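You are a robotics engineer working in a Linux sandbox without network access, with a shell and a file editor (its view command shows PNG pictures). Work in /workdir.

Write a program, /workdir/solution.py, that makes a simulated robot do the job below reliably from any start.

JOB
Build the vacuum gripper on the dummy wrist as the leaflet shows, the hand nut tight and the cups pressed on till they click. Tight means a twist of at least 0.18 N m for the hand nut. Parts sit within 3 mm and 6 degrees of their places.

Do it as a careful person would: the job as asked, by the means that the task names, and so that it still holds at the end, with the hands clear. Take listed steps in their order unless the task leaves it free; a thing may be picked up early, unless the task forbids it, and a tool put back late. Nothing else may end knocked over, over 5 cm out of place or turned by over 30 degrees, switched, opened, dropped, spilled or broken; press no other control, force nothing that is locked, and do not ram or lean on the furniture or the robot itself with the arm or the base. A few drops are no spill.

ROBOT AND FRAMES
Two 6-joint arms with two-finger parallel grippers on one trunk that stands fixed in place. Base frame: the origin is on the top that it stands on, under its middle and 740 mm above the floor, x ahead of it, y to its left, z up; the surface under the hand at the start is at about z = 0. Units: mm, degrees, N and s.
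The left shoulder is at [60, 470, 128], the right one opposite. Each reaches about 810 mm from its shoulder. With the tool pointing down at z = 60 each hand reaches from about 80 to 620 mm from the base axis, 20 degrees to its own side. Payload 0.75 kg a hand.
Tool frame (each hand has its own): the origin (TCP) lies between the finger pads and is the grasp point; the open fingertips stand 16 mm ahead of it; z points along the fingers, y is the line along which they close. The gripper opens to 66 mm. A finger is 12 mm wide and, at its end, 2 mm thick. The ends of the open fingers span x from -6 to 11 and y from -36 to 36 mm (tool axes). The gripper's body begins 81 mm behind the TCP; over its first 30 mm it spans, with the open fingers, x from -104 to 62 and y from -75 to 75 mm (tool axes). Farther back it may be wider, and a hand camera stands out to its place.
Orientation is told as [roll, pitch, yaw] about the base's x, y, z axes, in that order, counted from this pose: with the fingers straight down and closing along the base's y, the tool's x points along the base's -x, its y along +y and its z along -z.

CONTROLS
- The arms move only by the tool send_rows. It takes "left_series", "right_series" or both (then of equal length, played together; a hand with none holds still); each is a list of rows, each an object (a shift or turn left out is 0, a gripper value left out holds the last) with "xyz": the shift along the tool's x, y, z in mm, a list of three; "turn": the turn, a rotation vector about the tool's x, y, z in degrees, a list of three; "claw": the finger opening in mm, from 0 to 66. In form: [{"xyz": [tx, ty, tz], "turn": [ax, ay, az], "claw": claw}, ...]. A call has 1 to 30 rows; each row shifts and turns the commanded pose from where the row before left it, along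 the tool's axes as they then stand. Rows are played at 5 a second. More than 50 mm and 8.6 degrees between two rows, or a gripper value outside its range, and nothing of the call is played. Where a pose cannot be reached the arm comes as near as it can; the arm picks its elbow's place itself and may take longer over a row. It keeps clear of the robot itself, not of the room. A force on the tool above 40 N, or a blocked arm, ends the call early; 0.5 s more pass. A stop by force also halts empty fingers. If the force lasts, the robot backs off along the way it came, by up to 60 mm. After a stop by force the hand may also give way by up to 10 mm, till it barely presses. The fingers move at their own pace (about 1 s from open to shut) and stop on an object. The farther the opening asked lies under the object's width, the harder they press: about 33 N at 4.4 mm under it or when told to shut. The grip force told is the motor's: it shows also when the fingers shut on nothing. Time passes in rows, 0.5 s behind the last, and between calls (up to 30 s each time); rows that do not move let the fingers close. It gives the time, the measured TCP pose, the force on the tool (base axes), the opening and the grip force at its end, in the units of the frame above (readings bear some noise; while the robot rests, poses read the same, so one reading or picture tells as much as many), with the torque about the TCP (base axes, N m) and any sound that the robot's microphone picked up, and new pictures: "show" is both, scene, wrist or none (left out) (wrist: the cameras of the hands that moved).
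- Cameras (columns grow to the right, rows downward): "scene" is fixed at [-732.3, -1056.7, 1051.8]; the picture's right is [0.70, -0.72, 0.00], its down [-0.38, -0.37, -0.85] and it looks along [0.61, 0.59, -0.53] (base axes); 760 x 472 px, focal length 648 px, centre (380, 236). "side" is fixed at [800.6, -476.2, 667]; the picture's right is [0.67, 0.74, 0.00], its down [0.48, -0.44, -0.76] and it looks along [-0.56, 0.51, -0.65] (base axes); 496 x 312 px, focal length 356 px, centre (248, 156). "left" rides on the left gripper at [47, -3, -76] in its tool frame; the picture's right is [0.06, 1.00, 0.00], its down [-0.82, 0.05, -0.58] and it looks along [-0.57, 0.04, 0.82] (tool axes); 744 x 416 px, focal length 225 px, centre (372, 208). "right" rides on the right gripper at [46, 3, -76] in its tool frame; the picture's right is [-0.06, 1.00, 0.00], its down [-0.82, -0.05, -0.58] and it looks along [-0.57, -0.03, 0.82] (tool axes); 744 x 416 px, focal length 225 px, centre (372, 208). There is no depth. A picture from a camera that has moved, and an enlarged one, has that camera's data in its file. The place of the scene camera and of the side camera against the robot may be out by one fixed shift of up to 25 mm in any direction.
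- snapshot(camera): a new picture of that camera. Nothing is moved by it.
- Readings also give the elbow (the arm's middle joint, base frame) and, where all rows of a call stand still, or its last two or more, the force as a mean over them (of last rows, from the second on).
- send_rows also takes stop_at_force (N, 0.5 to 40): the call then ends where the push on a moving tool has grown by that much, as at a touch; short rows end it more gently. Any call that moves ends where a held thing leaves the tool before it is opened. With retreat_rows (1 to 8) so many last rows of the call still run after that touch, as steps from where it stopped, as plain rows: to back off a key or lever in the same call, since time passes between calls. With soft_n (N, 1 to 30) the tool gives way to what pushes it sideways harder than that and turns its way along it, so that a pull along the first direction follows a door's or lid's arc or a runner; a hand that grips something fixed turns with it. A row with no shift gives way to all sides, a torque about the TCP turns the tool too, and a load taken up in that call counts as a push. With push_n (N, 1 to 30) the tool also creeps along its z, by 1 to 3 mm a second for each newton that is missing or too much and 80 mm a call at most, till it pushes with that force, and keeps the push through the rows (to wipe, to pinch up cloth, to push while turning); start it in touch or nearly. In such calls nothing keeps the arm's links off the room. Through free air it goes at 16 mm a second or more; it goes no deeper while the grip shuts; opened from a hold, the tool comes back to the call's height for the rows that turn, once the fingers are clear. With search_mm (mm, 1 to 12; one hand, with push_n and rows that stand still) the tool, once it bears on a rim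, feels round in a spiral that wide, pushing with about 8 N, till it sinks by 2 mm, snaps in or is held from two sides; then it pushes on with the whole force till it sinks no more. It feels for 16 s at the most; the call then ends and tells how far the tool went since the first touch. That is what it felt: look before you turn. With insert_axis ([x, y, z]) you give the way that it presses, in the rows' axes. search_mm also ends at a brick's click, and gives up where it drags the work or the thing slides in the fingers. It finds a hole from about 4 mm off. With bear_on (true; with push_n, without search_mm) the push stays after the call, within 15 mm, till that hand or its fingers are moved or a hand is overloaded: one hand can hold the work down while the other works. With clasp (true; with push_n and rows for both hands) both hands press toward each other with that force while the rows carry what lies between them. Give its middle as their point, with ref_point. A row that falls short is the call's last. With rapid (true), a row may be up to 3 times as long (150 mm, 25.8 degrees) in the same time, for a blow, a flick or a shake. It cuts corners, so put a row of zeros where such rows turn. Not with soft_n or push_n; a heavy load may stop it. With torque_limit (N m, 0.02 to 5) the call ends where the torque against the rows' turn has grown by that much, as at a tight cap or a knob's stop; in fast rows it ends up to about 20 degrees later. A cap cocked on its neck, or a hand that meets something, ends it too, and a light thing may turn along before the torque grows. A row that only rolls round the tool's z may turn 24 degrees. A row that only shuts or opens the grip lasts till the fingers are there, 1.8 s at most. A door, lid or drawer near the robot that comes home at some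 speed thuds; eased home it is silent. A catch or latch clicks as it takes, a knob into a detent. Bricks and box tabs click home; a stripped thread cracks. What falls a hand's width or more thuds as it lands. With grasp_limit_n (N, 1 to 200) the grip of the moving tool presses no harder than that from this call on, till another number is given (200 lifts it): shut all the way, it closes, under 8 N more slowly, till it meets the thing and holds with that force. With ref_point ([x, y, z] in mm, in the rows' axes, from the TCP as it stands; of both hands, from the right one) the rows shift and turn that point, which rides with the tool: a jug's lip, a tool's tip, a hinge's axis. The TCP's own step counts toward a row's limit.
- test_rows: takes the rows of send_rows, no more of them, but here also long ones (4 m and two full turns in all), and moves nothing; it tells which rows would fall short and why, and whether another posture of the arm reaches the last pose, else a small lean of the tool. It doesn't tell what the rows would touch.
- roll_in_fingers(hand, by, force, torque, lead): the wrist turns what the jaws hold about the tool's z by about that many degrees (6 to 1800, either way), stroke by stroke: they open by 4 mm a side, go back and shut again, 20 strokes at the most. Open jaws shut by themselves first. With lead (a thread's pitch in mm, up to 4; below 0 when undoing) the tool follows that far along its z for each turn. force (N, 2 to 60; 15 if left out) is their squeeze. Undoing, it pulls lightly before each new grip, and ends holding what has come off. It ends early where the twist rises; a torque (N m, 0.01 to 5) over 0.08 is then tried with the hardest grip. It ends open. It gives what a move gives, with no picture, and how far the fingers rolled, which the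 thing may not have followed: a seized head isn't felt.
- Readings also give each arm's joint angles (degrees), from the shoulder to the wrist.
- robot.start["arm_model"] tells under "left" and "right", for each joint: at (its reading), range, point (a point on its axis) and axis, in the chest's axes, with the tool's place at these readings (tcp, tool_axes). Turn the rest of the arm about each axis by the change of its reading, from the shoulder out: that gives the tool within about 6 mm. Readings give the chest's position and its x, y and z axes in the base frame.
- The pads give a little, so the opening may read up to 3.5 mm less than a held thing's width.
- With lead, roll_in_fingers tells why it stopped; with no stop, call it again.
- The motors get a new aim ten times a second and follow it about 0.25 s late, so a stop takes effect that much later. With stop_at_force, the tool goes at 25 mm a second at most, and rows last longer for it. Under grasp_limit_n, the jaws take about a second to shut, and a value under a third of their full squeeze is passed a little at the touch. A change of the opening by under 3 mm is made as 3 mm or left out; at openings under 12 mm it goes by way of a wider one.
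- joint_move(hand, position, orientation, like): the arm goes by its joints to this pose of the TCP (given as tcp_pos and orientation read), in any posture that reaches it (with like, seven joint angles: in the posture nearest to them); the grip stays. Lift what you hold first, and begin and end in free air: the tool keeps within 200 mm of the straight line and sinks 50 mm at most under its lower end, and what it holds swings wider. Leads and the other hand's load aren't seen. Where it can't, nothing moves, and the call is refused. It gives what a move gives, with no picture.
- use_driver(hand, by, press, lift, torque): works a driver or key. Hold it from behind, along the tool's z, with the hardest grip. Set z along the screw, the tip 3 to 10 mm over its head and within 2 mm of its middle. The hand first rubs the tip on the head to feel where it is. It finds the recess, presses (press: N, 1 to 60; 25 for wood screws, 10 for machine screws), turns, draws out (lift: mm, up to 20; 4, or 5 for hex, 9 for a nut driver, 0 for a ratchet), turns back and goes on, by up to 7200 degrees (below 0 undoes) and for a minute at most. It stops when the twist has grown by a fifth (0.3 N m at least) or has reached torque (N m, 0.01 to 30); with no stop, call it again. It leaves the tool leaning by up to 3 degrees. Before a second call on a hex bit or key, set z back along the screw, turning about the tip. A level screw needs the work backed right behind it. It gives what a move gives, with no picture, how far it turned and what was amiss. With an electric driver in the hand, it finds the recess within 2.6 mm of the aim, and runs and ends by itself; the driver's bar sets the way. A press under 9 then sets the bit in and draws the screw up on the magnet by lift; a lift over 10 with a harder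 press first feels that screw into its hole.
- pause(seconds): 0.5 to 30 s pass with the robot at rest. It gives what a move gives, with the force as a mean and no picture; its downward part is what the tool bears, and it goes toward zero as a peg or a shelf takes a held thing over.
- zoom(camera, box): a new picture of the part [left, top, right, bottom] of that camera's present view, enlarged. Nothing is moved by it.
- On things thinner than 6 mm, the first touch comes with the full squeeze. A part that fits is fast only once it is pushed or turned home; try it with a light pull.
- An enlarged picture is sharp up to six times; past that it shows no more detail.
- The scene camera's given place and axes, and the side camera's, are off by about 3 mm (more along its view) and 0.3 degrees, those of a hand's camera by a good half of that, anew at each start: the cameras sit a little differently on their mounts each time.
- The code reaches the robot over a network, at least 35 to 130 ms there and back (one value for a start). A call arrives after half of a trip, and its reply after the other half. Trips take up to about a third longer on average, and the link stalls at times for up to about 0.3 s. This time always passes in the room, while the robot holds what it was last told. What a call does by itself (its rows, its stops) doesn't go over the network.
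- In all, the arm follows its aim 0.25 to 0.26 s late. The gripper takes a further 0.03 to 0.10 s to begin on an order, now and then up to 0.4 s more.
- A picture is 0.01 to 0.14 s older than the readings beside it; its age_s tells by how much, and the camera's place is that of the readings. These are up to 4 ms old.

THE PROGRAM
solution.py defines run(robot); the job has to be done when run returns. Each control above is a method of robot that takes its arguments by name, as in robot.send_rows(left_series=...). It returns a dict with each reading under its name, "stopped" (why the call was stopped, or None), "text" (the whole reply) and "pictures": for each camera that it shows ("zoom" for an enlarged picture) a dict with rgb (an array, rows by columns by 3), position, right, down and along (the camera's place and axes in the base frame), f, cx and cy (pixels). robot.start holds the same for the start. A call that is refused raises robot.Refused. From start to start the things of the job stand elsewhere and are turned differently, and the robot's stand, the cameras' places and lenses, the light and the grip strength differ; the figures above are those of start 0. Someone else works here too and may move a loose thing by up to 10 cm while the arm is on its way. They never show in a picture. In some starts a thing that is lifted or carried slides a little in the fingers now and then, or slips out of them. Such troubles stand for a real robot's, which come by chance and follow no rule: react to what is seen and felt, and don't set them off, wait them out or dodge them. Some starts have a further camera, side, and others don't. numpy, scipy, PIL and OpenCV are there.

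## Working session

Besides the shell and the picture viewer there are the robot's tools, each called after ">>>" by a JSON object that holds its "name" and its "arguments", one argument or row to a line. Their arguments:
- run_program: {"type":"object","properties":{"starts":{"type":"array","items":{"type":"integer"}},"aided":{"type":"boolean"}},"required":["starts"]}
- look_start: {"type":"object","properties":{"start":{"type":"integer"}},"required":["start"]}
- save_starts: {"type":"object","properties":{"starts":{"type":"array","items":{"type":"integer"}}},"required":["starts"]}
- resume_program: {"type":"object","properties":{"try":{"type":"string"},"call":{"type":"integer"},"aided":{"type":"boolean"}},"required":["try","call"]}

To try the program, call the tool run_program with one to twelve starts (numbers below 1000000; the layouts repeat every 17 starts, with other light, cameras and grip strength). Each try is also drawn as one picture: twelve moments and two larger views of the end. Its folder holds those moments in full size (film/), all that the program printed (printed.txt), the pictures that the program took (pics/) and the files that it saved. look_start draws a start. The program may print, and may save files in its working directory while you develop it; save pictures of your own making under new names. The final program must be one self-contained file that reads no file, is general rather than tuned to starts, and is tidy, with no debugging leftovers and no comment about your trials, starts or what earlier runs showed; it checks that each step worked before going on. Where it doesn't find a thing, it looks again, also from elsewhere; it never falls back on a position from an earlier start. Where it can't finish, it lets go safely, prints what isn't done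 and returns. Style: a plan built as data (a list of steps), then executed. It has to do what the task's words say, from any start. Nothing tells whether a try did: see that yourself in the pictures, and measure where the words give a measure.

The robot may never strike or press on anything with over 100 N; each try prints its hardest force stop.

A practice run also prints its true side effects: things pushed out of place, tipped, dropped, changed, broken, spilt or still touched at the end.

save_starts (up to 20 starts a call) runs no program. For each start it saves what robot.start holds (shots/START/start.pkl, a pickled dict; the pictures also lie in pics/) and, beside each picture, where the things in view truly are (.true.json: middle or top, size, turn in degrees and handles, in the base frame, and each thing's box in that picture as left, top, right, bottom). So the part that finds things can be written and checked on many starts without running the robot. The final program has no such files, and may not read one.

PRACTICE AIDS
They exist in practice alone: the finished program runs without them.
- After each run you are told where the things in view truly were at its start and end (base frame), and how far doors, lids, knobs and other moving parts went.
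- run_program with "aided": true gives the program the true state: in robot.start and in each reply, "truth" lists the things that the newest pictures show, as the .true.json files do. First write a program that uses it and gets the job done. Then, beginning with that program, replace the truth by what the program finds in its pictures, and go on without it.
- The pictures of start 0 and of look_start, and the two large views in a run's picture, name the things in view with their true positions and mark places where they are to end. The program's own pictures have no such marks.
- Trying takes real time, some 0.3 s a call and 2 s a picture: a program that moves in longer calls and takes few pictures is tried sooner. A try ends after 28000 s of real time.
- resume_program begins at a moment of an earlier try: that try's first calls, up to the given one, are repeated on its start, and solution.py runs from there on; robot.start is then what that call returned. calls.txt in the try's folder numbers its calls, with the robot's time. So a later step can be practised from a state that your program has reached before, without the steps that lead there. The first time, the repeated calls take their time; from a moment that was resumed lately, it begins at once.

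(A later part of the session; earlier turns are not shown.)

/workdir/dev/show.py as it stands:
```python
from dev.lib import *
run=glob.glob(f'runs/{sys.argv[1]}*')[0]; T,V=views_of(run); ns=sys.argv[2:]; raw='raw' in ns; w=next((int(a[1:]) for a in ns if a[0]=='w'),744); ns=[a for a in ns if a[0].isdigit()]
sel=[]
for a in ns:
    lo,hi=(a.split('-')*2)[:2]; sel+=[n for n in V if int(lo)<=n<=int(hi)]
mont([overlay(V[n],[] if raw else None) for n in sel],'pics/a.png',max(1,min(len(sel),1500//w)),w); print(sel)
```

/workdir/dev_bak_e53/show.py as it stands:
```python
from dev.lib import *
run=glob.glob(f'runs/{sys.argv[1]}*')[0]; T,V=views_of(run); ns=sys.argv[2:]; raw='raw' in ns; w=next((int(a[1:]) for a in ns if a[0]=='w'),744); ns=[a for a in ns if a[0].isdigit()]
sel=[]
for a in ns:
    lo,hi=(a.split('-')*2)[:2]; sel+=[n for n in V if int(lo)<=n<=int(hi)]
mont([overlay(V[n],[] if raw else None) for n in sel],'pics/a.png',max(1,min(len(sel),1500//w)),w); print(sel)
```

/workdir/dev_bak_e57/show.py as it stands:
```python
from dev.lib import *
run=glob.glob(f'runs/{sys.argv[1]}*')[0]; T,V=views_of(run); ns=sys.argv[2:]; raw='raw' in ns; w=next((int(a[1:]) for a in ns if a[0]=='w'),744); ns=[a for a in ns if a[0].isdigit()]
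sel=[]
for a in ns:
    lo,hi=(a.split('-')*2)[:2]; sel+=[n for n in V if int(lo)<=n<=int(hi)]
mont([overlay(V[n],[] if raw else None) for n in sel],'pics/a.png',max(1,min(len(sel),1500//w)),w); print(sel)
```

>>> {"name": "resume_program", "arguments": {
  "try": "044_start274",
  "call": 414
}}

```text
start 274: the program crashed; ended at 696 s after 0 calls; force stops 0; side effects: vac strip is still touched; picture: runs/055_start274/film.png
truly, at the start (base frame, mm): wrist adapter middle [121.0, 72.0, 8.0], turned -54.0 degrees; vacuum manifold middle [356.0, 200.0, 11.0], turned 94.0 degrees; cup stem middle [351.0, -248.0, 26.0], turned -167.0 degrees; cup stem middle [341.0, -153.0, 26.0], turned 10.0 degrees; cup stem middle [236.0, -284.0, 26.0], turned 100.0 degrees; cup stem middle [293.0, -218.0, 26.0], turned -45.0 degrees; clamp strip middle [235.0, 229.0, 18.0], turned -122.0 degrees; hand nut middle [135.0, -89.0, 9.0], turned 50.0 degrees; suction cup middle [190.0, -353.0, 12.0], turned -88.0 degrees; suction cup middle [115.0, -299.0, 12.0], turned -136.0 degrees; suction cup middle [435.0, -238.0, 12.0], turned 32.0 degrees; suction cup middle [210.0, -224.0, 12.0], turned -55.0 degrees; stem holder middle [305.0, -355.0, 9.0], turned -90.0 degrees; strip rest middle [235.0, 229.0, 7.0], turned -122.0 degrees; leaflet middle [575.0, -163.0, 133.0], turned -90.0 degrees
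truly, at the end (base frame, mm): wrist adapter middle [255.0, -120.0, 50.0], turned -89.0 degrees; vacuum manifold middle [255.0, -120.0, 69.0], turned -91.0 degrees; cup stem middle [254.0, -167.0, 94.0], turned -136.0 degrees; cup stem middle [253.0, -207.0, 94.0], turned 44.0 degrees; cup stem middle [257.0, -33.0, 94.0], turned 104.0 degrees; cup stem middle [256.0, -74.0, 94.0], turned -46.0 degrees; clamp strip middle [295.0, -33.0, 152.0], turned -157.0 degrees; hand nut middle [135.0, -89.0, 9.0], turned 50.0 degrees; suction cup middle [190.0, -353.0, 12.0], turned -88.0 degrees; suction cup middle [115.0, -299.0, 12.0], turned -136.0 degrees; suction cup middle [435.0, -238.0, 12.0], turned 32.0 degrees; suction cup middle [154.0, -219.0, 12.0], turned -8.0 degrees; stem holder middle [305.0, -355.0, 9.0], turned -90.0 degrees; strip rest middle [236.0, 229.0, 7.0], turned -122.0 degrees; leaflet middle [575.0, -163.0, 133.0], turned -90.0 degrees
Traceback (most recent call last):
  File "solution.py", line 2078, in run
    L=L[:hits[0]+1]; n=int(L[-1][1:L[-1].index(']')]); name=[l for l in L if 'STATE' in l][-1].split()[-1]; _print(d,n,name)
         ~~~~^^^
IndexError: list index out of range
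```

>>> {"name": "resume_program", "arguments": {
  "try": "043_start256",
  "call": 96
}}

```text
start 256: the program ran to its end; ended at 307 s after 60 calls; force stops 0; side effects: none; picture: runs/056_start256/film.png
truly, at the start (base frame, mm): wrist adapter middle [164.0, 85.0, 8.0], turned 65.0 degrees; vacuum manifold middle [430.0, 340.0, 11.0], turned -25.0 degrees; cup stem middle [159.0, -8.0, 26.0], turned 66.0 degrees; cup stem middle [219.0, -317.0, 26.0], turned -50.0 degrees; cup stem middle [416.0, -287.0, 26.0], turned 116.0 degrees; cup stem middle [260.0, -348.0, 26.0], turned -58.0 degrees; clamp strip middle [260.0, 257.0, 18.0], turned -93.0 degrees; hand nut middle [319.0, -119.0, 9.0], turned 153.0 degrees; suction cup middle [253.0, -172.0, 12.0], turned 145.0 degrees; suction cup middle [446.0, 59.0, 12.0], turned 28.0 degrees; suction cup middle [395.0, -60.0, 12.0], turned 108.0 degrees; suction cup middle [414.0, -116.0, 12.0], turned 171.0 degrees; strip rest middle [260.0, 257.0, 7.0], turned -93.0 degrees; stem holder middle [355.0, -255.0, 9.0], turned -90.0 degrees; leaflet middle [619.0, -11.0, 133.0], turned -86.0 degrees
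truly, at the end (base frame, mm): wrist adapter middle [305.0, -20.0, 50.0], turned -90.0 degrees; vacuum manifold middle [430.0, 340.0, 11.0], turned -25.0 degrees; cup stem middle [150.0, -6.0, 26.0], turned 46.0 degrees; cup stem middle [219.0, -317.0, 26.0], turned -50.0 degrees; cup stem middle [416.0, -287.0, 26.0], turned 116.0 degrees; cup stem middle [260.0, -348.0, 26.0], turned -58.0 degrees; clamp strip middle [260.0, 257.0, 18.0], turned -93.0 degrees; hand nut middle [195.0, -100.0, 9.0], turned 168.0 degrees; suction cup middle [253.0, -172.0, 12.0], turned 145.0 degrees; suction cup middle [446.0, 59.0, 12.0], turned 28.0 degrees; suction cup middle [395.0, -60.0, 12.0], turned 108.0 degrees; suction cup middle [414.0, -116.0, 12.0], turned 171.0 degrees; stem holder middle [355.0, -255.0, 9.0], turned -90.0 degrees; strip rest middle [260.0, 257.0, 7.0], turned -93.0 degrees; leaflet middle [619.0, -11.0, 133.0], turned -86.0 degrees
/workdir/runs/043_start256/ 96 adapter
[120] fit the adapter: the stem is no longer where it was
[117] TAKE stem left slant 0 0 cost 4.1 room 5.8 (165.1 -7.2 -0.7 | 0.1 tilt 0.1) q [-78.  33.  79.   0.  69.  -3.] [-67.  18. 103.   0.  59.  -7.]
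[121] TAKE adapter right slant 1 0 cost 12.1 room 13.4 (198.2 2.6 1.0 | 76.2 tilt 0.9) q [ 74.  34.  80.   1.  65. -93.] [61. 36. 68.  0. 76. 61.]
```

>>> {"name": "resume_program", "arguments": {
  "try": "043_start262",
  "call": 113
}}

```text
start 262: the program ran to its end; ended at 459 s after 130 calls; force stops 0; side effects: vac manifold is still touched; picture: runs/057_start262/film.png
truly, at the start (base frame, mm): wrist adapter middle [145.0, 56.0, 8.0], turned -27.0 degrees; vacuum manifold middle [434.0, 299.0, 11.0], turned -44.0 degrees; cup stem middle [342.0, -5.0, 26.0], turned 90.0 degrees; cup stem middle [147.0, -58.0, 26.0], turned -47.0 degrees; cup stem middle [113.0, -340.0, 26.0], turned -161.0 degrees; cup stem middle [85.0, -91.0, 26.0], turned 75.0 degrees; clamp strip middle [208.0, 279.0, 18.0], turned -79.0 degrees; hand nut middle [235.0, 137.0, 9.0], turned -102.0 degrees; suction cup middle [399.0, -20.0, 12.0], turned -152.0 degrees; suction cup middle [382.0, -226.0, 12.0], turned -109.0 degrees; suction cup middle [399.0, -398.0, 12.0], turned -22.0 degrees; suction cup middle [219.0, -287.0, 12.0], turned 117.0 degrees; strip rest middle [208.0, 279.0, 7.0], turned -79.0 degrees; leaflet middle [561.0, -49.0, 133.0], turned -97.0 degrees; stem holder middle [305.0, -305.0, 9.0], turned -90.0 degrees
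truly, at the end (base frame, mm): wrist adapter middle [255.0, -70.0, 50.0], turned -90.0 degrees; vacuum manifold middle [58.0, -36.0, 18.0], turned -96.0 degrees; cup stem middle [342.0, -5.0, 26.0], turned 90.0 degrees; cup stem middle [3.0, -51.0, 7.0], turned -95.0 degrees; cup stem middle [113.0, -340.0, 26.0], turned -161.0 degrees; cup stem middle [15.0, -70.0, 26.0], turned 90.0 degrees; clamp strip middle [208.0, 279.0, 18.0], turned -79.0 degrees; hand nut middle [235.0, 137.0, 9.0], turned -102.0 degrees; suction cup middle [399.0, -20.0, 12.0], turned -152.0 degrees; suction cup middle [382.0, -226.0, 12.0], turned -109.0 degrees; suction cup middle [399.0, -398.0, 12.0], turned -22.0 degrees; suction cup middle [219.0, -287.0, 12.0], turned 117.0 degrees; strip rest middle [208.0, 279.0, 7.0], turned -79.0 degrees; stem holder middle [305.0, -305.0, 9.0], turned -90.0 degrees
/workdir/runs/043_start262/ 113 manifold
[125] fit the manifold: the arm fell short of a pose
[179] fit the manifold: no manifold was found within reach
[243] fit the manifold: the stem is no longer where it was
[237] TAKE stem right slant 10 10 cost 3.9 room 7.4 (93.2 -92.9 -1.9 | -0.1 tilt 0.1) q [ 79.  15. 109.  12.  58.  73.] [ 76.  14. 110.   0.  66.   1.
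```

>>> {"name": "resume_program", "arguments": {
  "try": "043_start239",
  "call": 690
}}

```text
start 239: the program ran to its end; ended at 1667 s after 180 calls; force stops 0; side effects: none; picture: runs/058_start239/film.png
truly, at the start (base frame, mm): wrist adapter middle [164.0, 85.0, 8.0], turned 65.0 degrees; vacuum manifold middle [430.0, 340.0, 11.0], turned -25.0 degrees; cup stem middle [159.0, -8.0, 26.0], turned 66.0 degrees; cup stem middle [219.0, -317.0, 26.0], turned -50.0 degrees; cup stem middle [416.0, -287.0, 26.0], turned 116.0 degrees; cup stem middle [260.0, -348.0, 26.0], turned -58.0 degrees; clamp strip middle [260.0, 257.0, 18.0], turned -93.0 degrees; hand nut middle [319.0, -119.0, 9.0], turned 153.0 degrees; suction cup middle [253.0, -172.0, 12.0], turned 145.0 degrees; suction cup middle [446.0, 59.0, 12.0], turned 28.0 degrees; suction cup middle [395.0, -60.0, 12.0], turned 108.0 degrees; suction cup middle [414.0, -116.0, 12.0], turned 171.0 degrees; stem holder middle [355.0, -255.0, 9.0], turned -90.0 degrees; strip rest middle [260.0, 257.0, 7.0], turned -93.0 degrees; leaflet middle [619.0, -11.0, 133.0], turned -86.0 degrees
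truly, at the end (base frame, mm): wrist adapter middle [305.0, -20.0, 50.0], turned -90.0 degrees; vacuum manifold middle [305.0, -20.0, 69.0], turned -90.0 degrees; cup stem middle [306.0, -107.0, 93.0], turned -61.0 degrees; cup stem middle [306.0, 66.0, 93.0], turned -15.0 degrees; cup stem middle [306.0, -67.0, 93.0], turned 44.0 degrees; cup stem middle [306.0, 26.0, 93.0], turned -15.0 degrees; clamp strip middle [306.0, -20.0, 88.0], turned -90.0 degrees; hand nut middle [305.0, -20.0, 101.0], turned -11.0 degrees; suction cup middle [306.0, -107.0, 122.0], turned 133.0 degrees; suction cup middle [306.0, 66.0, 122.0], turned 16.0 degrees; suction cup middle [306.0, 26.0, 122.0], turned 15.0 degrees; suction cup middle [306.0, -67.0, 122.0], turned -108.0 degrees; stem holder middle [355.0, -255.0, 9.0], turned -90.0 degrees; strip rest middle [260.0, 257.0, 7.0], turned -93.0 degrees; leaflet middle [619.0, -11.0, 133.0], turned -86.0 degrees
/workdir/runs/043_start239/ 690 cup+47
[760] fit the cup at +47 mm: the cup is no longer where it was
[767] fit the cup at +47 mm: the cup is no longer where it was
[716] DRAW cup (311.4 26.5 116.3 | 49.1 tilt 54.5) ('right', array([316.,  31., 134.]), 'slant 30', array([63., 23., 81.,  1., 46., -2.]), 44, array([
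[757] TAKE cup right slant 0 0 cost 4.4 room 19.4 (259.5 -201.0 -0.0 | -0.1 tilt 0.0) q [ 53.   9. 120.   0.  51.  23.] [ 63.  46.  36.   0.  98. 153.
[761] TAKE cup right slant 5 0 cost 4.7 room 14.8 (242.2 -200.0 0.8 | 0.1 tilt 5.0) q [ 53.   9. 121.   6.  53.  19.] [ 63.  46.  36.   0.  98. 153.]
[768] TAKE cup right slant 1 0 cost 6.0 room 9.2 (402.9 -58.0 -2.5 | 0.5 tilt 0.6) q [50. 43. 63.  1. 74. 49.] [ 63.  46.  36.   0.  98. 153.]
[795] TAKE cup right slant 0 0 cost 10.8 room 1.3 (244.3 -123.0 0.3 | -0.0 tilt 0.3) q [ 62.  17. 108.   0.  55. 167.] [58. 25. 73.  0. 82. -2.]
[826] TAKE cup right slant 28 38 cost 3.7 room 49.9 (164.1 -192.6 6.7 | -68.0 tilt 65.6) q [  50.   -4.  145.   47.   35. -100.] [70. 29. 98.  2. 90. 
[844] TAKE cup right slant 0 0 cost 0.2 room 45.4 (158.8 -185.7 0.2 | -67.9 tilt 0.0) q [ 71.   4. 128.   0.  48.   4.] [ 56.  18.  84.   0.  78. -35.
```

>>> {"name": "resume_program", "arguments": {
  "try": "043_start257",
  "call": 252
}}

```text
start 257: the program ran to its end; ended at 510 s after 88 calls; force stops 0; side effects: none; picture: runs/059_start257/film.png
truly, at the start (base frame, mm): wrist adapter middle [121.0, 72.0, 8.0], turned -54.0 degrees; vacuum manifold middle [356.0, 200.0, 11.0], turned 94.0 degrees; cup stem middle [351.0, -248.0, 26.0], turned -167.0 degrees; cup stem middle [341.0, -153.0, 26.0], turned 10.0 degrees; cup stem middle [236.0, -284.0, 26.0], turned 100.0 degrees; cup stem middle [293.0, -218.0, 26.0], turned -45.0 degrees; clamp strip middle [235.0, 229.0, 18.0], turned -122.0 degrees; hand nut middle [135.0, -89.0, 9.0], turned 50.0 degrees; suction cup middle [190.0, -353.0, 12.0], turned -88.0 degrees; suction cup middle [115.0, -299.0, 12.0], turned -136.0 degrees; suction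 cup middle [435.0, -238.0, 12.0], turned 32.0 degrees; suction cup middle [210.0, -224.0, 12.0], turned -55.0 degrees; stem holder middle [305.0, -355.0, 9.0], turned -90.0 degrees; strip rest middle [235.0, 229.0, 7.0], turned -122.0 degrees; leaflet middle [575.0, -163.0, 133.0], turned -90.0 degrees
truly, at the end (base frame, mm): wrist adapter middle [255.0, -120.0, 50.0], turned -89.0 degrees; vacuum manifold middle [255.0, -120.0, 69.0], turned -90.0 degrees; cup stem middle [255.0, -167.0, 94.0], turned -74.0 degrees; cup stem middle [256.0, -207.0, 94.0], turned 44.0 degrees; cup stem middle [254.0, -33.0, 94.0], turned 105.0 degrees; cup stem middle [254.0, -73.0, 94.0], turned -25.0 degrees; clamp strip middle [235.0, 229.0, 18.0], turned -122.0 degrees; hand nut middle [135.0, -89.0, 9.0], turned 50.0 degrees; suction cup middle [190.0, -353.0, 12.0], turned -88.0 degrees; suction cup middle [115.0, -299.0, 12.0], turned -136.0 degrees; suction cup middle [435.0, -238.0, 12.0], turned 32.0 degrees; suction cup middle [135.0, -181.0, 12.0], turned -8.0 degrees; stem holder middle [305.0, -355.0, 9.0], turned -90.0 degrees; leaflet middle [575.0, -163.0, 133.0], turned -90.0 degrees; strip rest middle [235.0, 229.0, 7.0], turned -122.0 degrees
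/workdir/runs/043_start257/ 252 stem-47
[268] TAKE stem right slant 39 59 cost 17.1 room 1.1 (261.4 -170.0 90.3 | 77.5 tilt 98.6) q [ 38. -14. 142.  53.  33.  95.] [ 94.  16. 133. -48.  78. 
[288] TAKE stem right slant 0 0 cost 0.2 room 20.8 (198.0 -258.1 0.2 | 77.4 tilt 0.0) q [ 57.  -6. 137.   0.  50.  -5.] [ 57.   5. 107.   0.  68.  -3.
[314] TAKE stem right slant 0 0 cost 0.3 room 13.8 (348.3 -154.4 0.1 | -0.0 tilt 0.2) q [47. 22. 97.  0. 61. 17.] [ 53.  -0. 114.   0.  66.  -7.]
```

```bash
cd /workdir; head -30 runs/057_start262/log.txt | cut -c1-200 | sed 's/ sd \[.*//; s/ dq .* wrist/ wrist/'; dev/py dev/show.py 057 114-140 w500
```

```text
[121]    fit manifold score 0.50 n 272 (147.7 -79.5 -1.8 | 86.4 tilt 1.5) moved [ 7.7  6.8 -1.8  1.1 -1.   3.9]
[121]    fit manifold score 0.47 n 287 (146.0 -106.5 -2.2 | 86.4 tilt 1.1) moved [12.9  0.   0.1  0.   0.7 -0. ]
[121]    fit manifold score 0.48 n 253 (149.3 -54.4 0.4 | 86.5 tilt 1.1) moved [-14.8   0.    1.8   0.    1.4   0.1]
[121]    fit manifold score 0.95 n 284 (143.7 -88.1 22.7 | 86.4 tilt 91.0) moved [-3.9  4.7  1.1  1.   3.8  1.2]
[121] STATE manifold
[125] PRINT fit the manifold: the arm fell short of a pose
[138]    fit manifold score 0.46 n 295 (163.9 -86.2 -2.3 | 86.6 tilt 3.1) moved [ 7.2 -6.9 -2.3 -2.7 -1.5  3.8]
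[138]    fit manifold score 0.39 n 356 (162.8 -106.8 -5.1 | 86.6 tilt 3.8) moved [19.3 -0.  -2.2 -0.2 -0.9  0. ]
[138]    fit manifold score 0.46 n 264 (165.1 -65.8 -0.5 | 86.5 tilt 3.0) moved [-19.4  -0.    1.3  -0.2   1.4   0. ]
[138]    fit manifold score 0.93 n 203 (145.5 -73.4 18.7 | 86.6 tilt 87.0) moved [15.5  0.7 -1.2 -3.   3.8  1.1]
[149]    fit manifold score 0.45 n 340 (146.1 -61.6 2.1 | 100.4 tilt 2.5) moved [-0.2 -6.3  2.1 -2.4 -0.6  4.1]
[149]    fit manifold score 0.39 n 267 (153.0 -98.7 0.8 | 100.4 tilt 2.6) moved [ 2.3 -0.  -1.  -0.2  0.2 -0. ]
[149]    fit manifold score 0.36 n 360 (142.4 -40.5 -1.7 | 100.4 tilt 2.6) moved [-18.6  -0.   -4.   -0.2   1.2  -0. ]
[149]    fit manifold score 0.94 n 231 (128.9 -71.4 16.5 | 100.4 tilt 87.5) moved [-5.6 -1.5 -0.4 -2.5  4.  -0.7]
[159]    fit manifold score 0.36 n 257 (131.2 -59.7 -1.0 | 86.4 tilt 1.3) moved [-2.8 -7.6 -1.  -1.2  0.5  4. ]
[159]    fit manifold score 0.91 n 143 (112.9 -69.1 19.0 | 86.4 tilt 89.9) moved [-12.    1.    1.5  -0.2   4.   -1.4]
[169]    fit manifold score 0.48 n 281 (96.6 -69.9 -1.6 | 71.6 tilt 3.9) moved [-20.    5.2  -1.6   3.9   0.6   3.9]
[169]    fit manifold score 0.44 n 230 (84.8 -105.1 -2.4 | 71.5 tilt 4.0) moved [ 2.9  0.  -1.1  0.   0.3 -0. ]
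[169]    fit manifold score 0.48 n 355 (103.6 -47.6 -7.4 | 71.7 tilt 4.5) moved [-16.6   0.   -5.6   0.    1.6   0. ]
[169]    fit manifold score 0.95 n 304 (96.9 -61.1 17.8 | 71.7 tilt 93.6) moved [-9.3 -0.2  1.7  3.6  3.9 -1.7]
[179]    fit manifold score 0.38 n 334 (89.3 -46.4 1.7 | 55.6 tilt 0.8) moved [-0.1  3.4  1.7 -0.6 -0.5  2.9]
[179]    fit manifold score 0.88 n 305 (83.2 -52.1 19.7 | 55.7 tilt 89.9) moved [-6.4  1.7  4.7 -0.1  3.1 -0.6]
[179] PRINT fit the manifold: no manifold was found within reach
[191]    fit manifold score 0.49 n 196 (62.3 -75.0 -23.8 | 71.7 tilt 4.6) moved [ 34.7   1.3 -23.8  -0.4  -4.6   2.9]
[191]    fit manifold score 0.45 n 237 (52.6 -100.2 -28.7 | 71.7 tilt 4.1) moved [12.7  1.3 -2.7  1.2  0.5  0. ]
[191]    fit manifold score 0.37 n 148 (72.3 -41.6 -22.8 | 72.0 tilt 4.2) moved [-5.2  1.  -1.7  1.   0.4  0.3]
[191]    fit manifold score 0.62 n 227 (53.1 -77.6 0.6 | 71.6 tilt 88.6) moved [ 22.3 -17.4   0.3  -1.3   2.8   5.1]
[191]    fit manifold score 0.46 n 256 (46.3 -93.5 -7.1 | 71.4 tilt 88.2) moved [22.1 -6.1 -1.6 -0.4 -0.2  0.9]
[191]    fit manifold score 0.93 n 195 (67.3 -47.9 20.9 | 73.0 tilt 89.8) moved [-5.6 17.2  4.5  1.3  1.4 -4.8]
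[202]    fit manifold score 0.36 n 363 (64.6 -24.3 -3.6 | 57.9 tilt 2.4) moved [ 6.6  3.9 -3.6 -1.   2.2  3.1]
[120, 121, 137, 138]
```

View /workdir/pics/a.png

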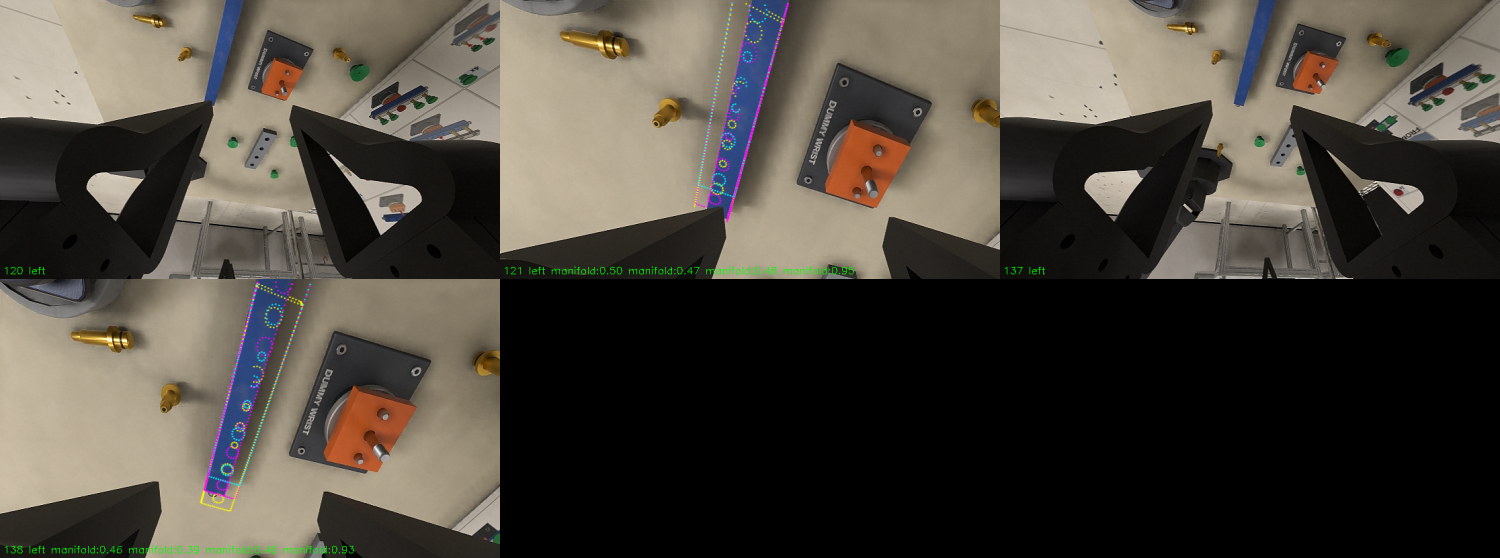

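```bash
cd /workdir; ls; ls dev; wc -l dev/p*.py; cat dev/build.sh
```

```text
__pycache__
dev
dev_bak_e53
dev_bak_e57
pics
runs
shots
solution.py
start0
build.sh
cal.py
dbg.py
dry.py
e50.py
e51.py
e52.py
e53.py
e54.py
e55.py
e56.py
e57.py
e58.py
e59.py
e60.py
ed.py
fl.py
k.py
lf.py
lg
lib.py
mont.py
p1_geom.py
p2_vision.py
p3_parts.py
p4_arm.py
p5_eyes.py
p6_job.py
p7_job.py
plot.py
py
show.py
sm
st.py
t1.py
t2.py
t3.py
t4.py
t5.py
t_auto.py
t_drop.py
t_gap.py
t_map.py
t_nut.py
t_press.py
t_probe.py
t_res.py
t_strip.py
x1.py
x10.py
x2.py
x3.py
x4.py
x5.py
x6.py
x7.py
x8.py
x9.py
xa.py
y1.py
y2.py
y3.py
y4.py
y5.py
y6.py
y7.py
y8.py
z1.py
z2.py
z3.py
z4.py
z5.py
z6.py
z7.py
z8.py
z9.py
za.py
zb.py
zc.py
  150 dev/p1_geom.py
  292 dev/p2_vision.py
  153 dev/p3_parts.py
  320 dev/p4_arm.py
  106 dev/p5_eyes.py
  322 dev/p6_job.py
  595 dev/p7_job.py
   16 dev/plot.py
 1954 total
#!/bin/bash
# usage: build.sh [extra files]  -> solution.py
cd /workdir; cat dev/p[0-9]_*.py "$@" > solution.py; python3 -m py_compile solution.py && wc -l solution.py
```

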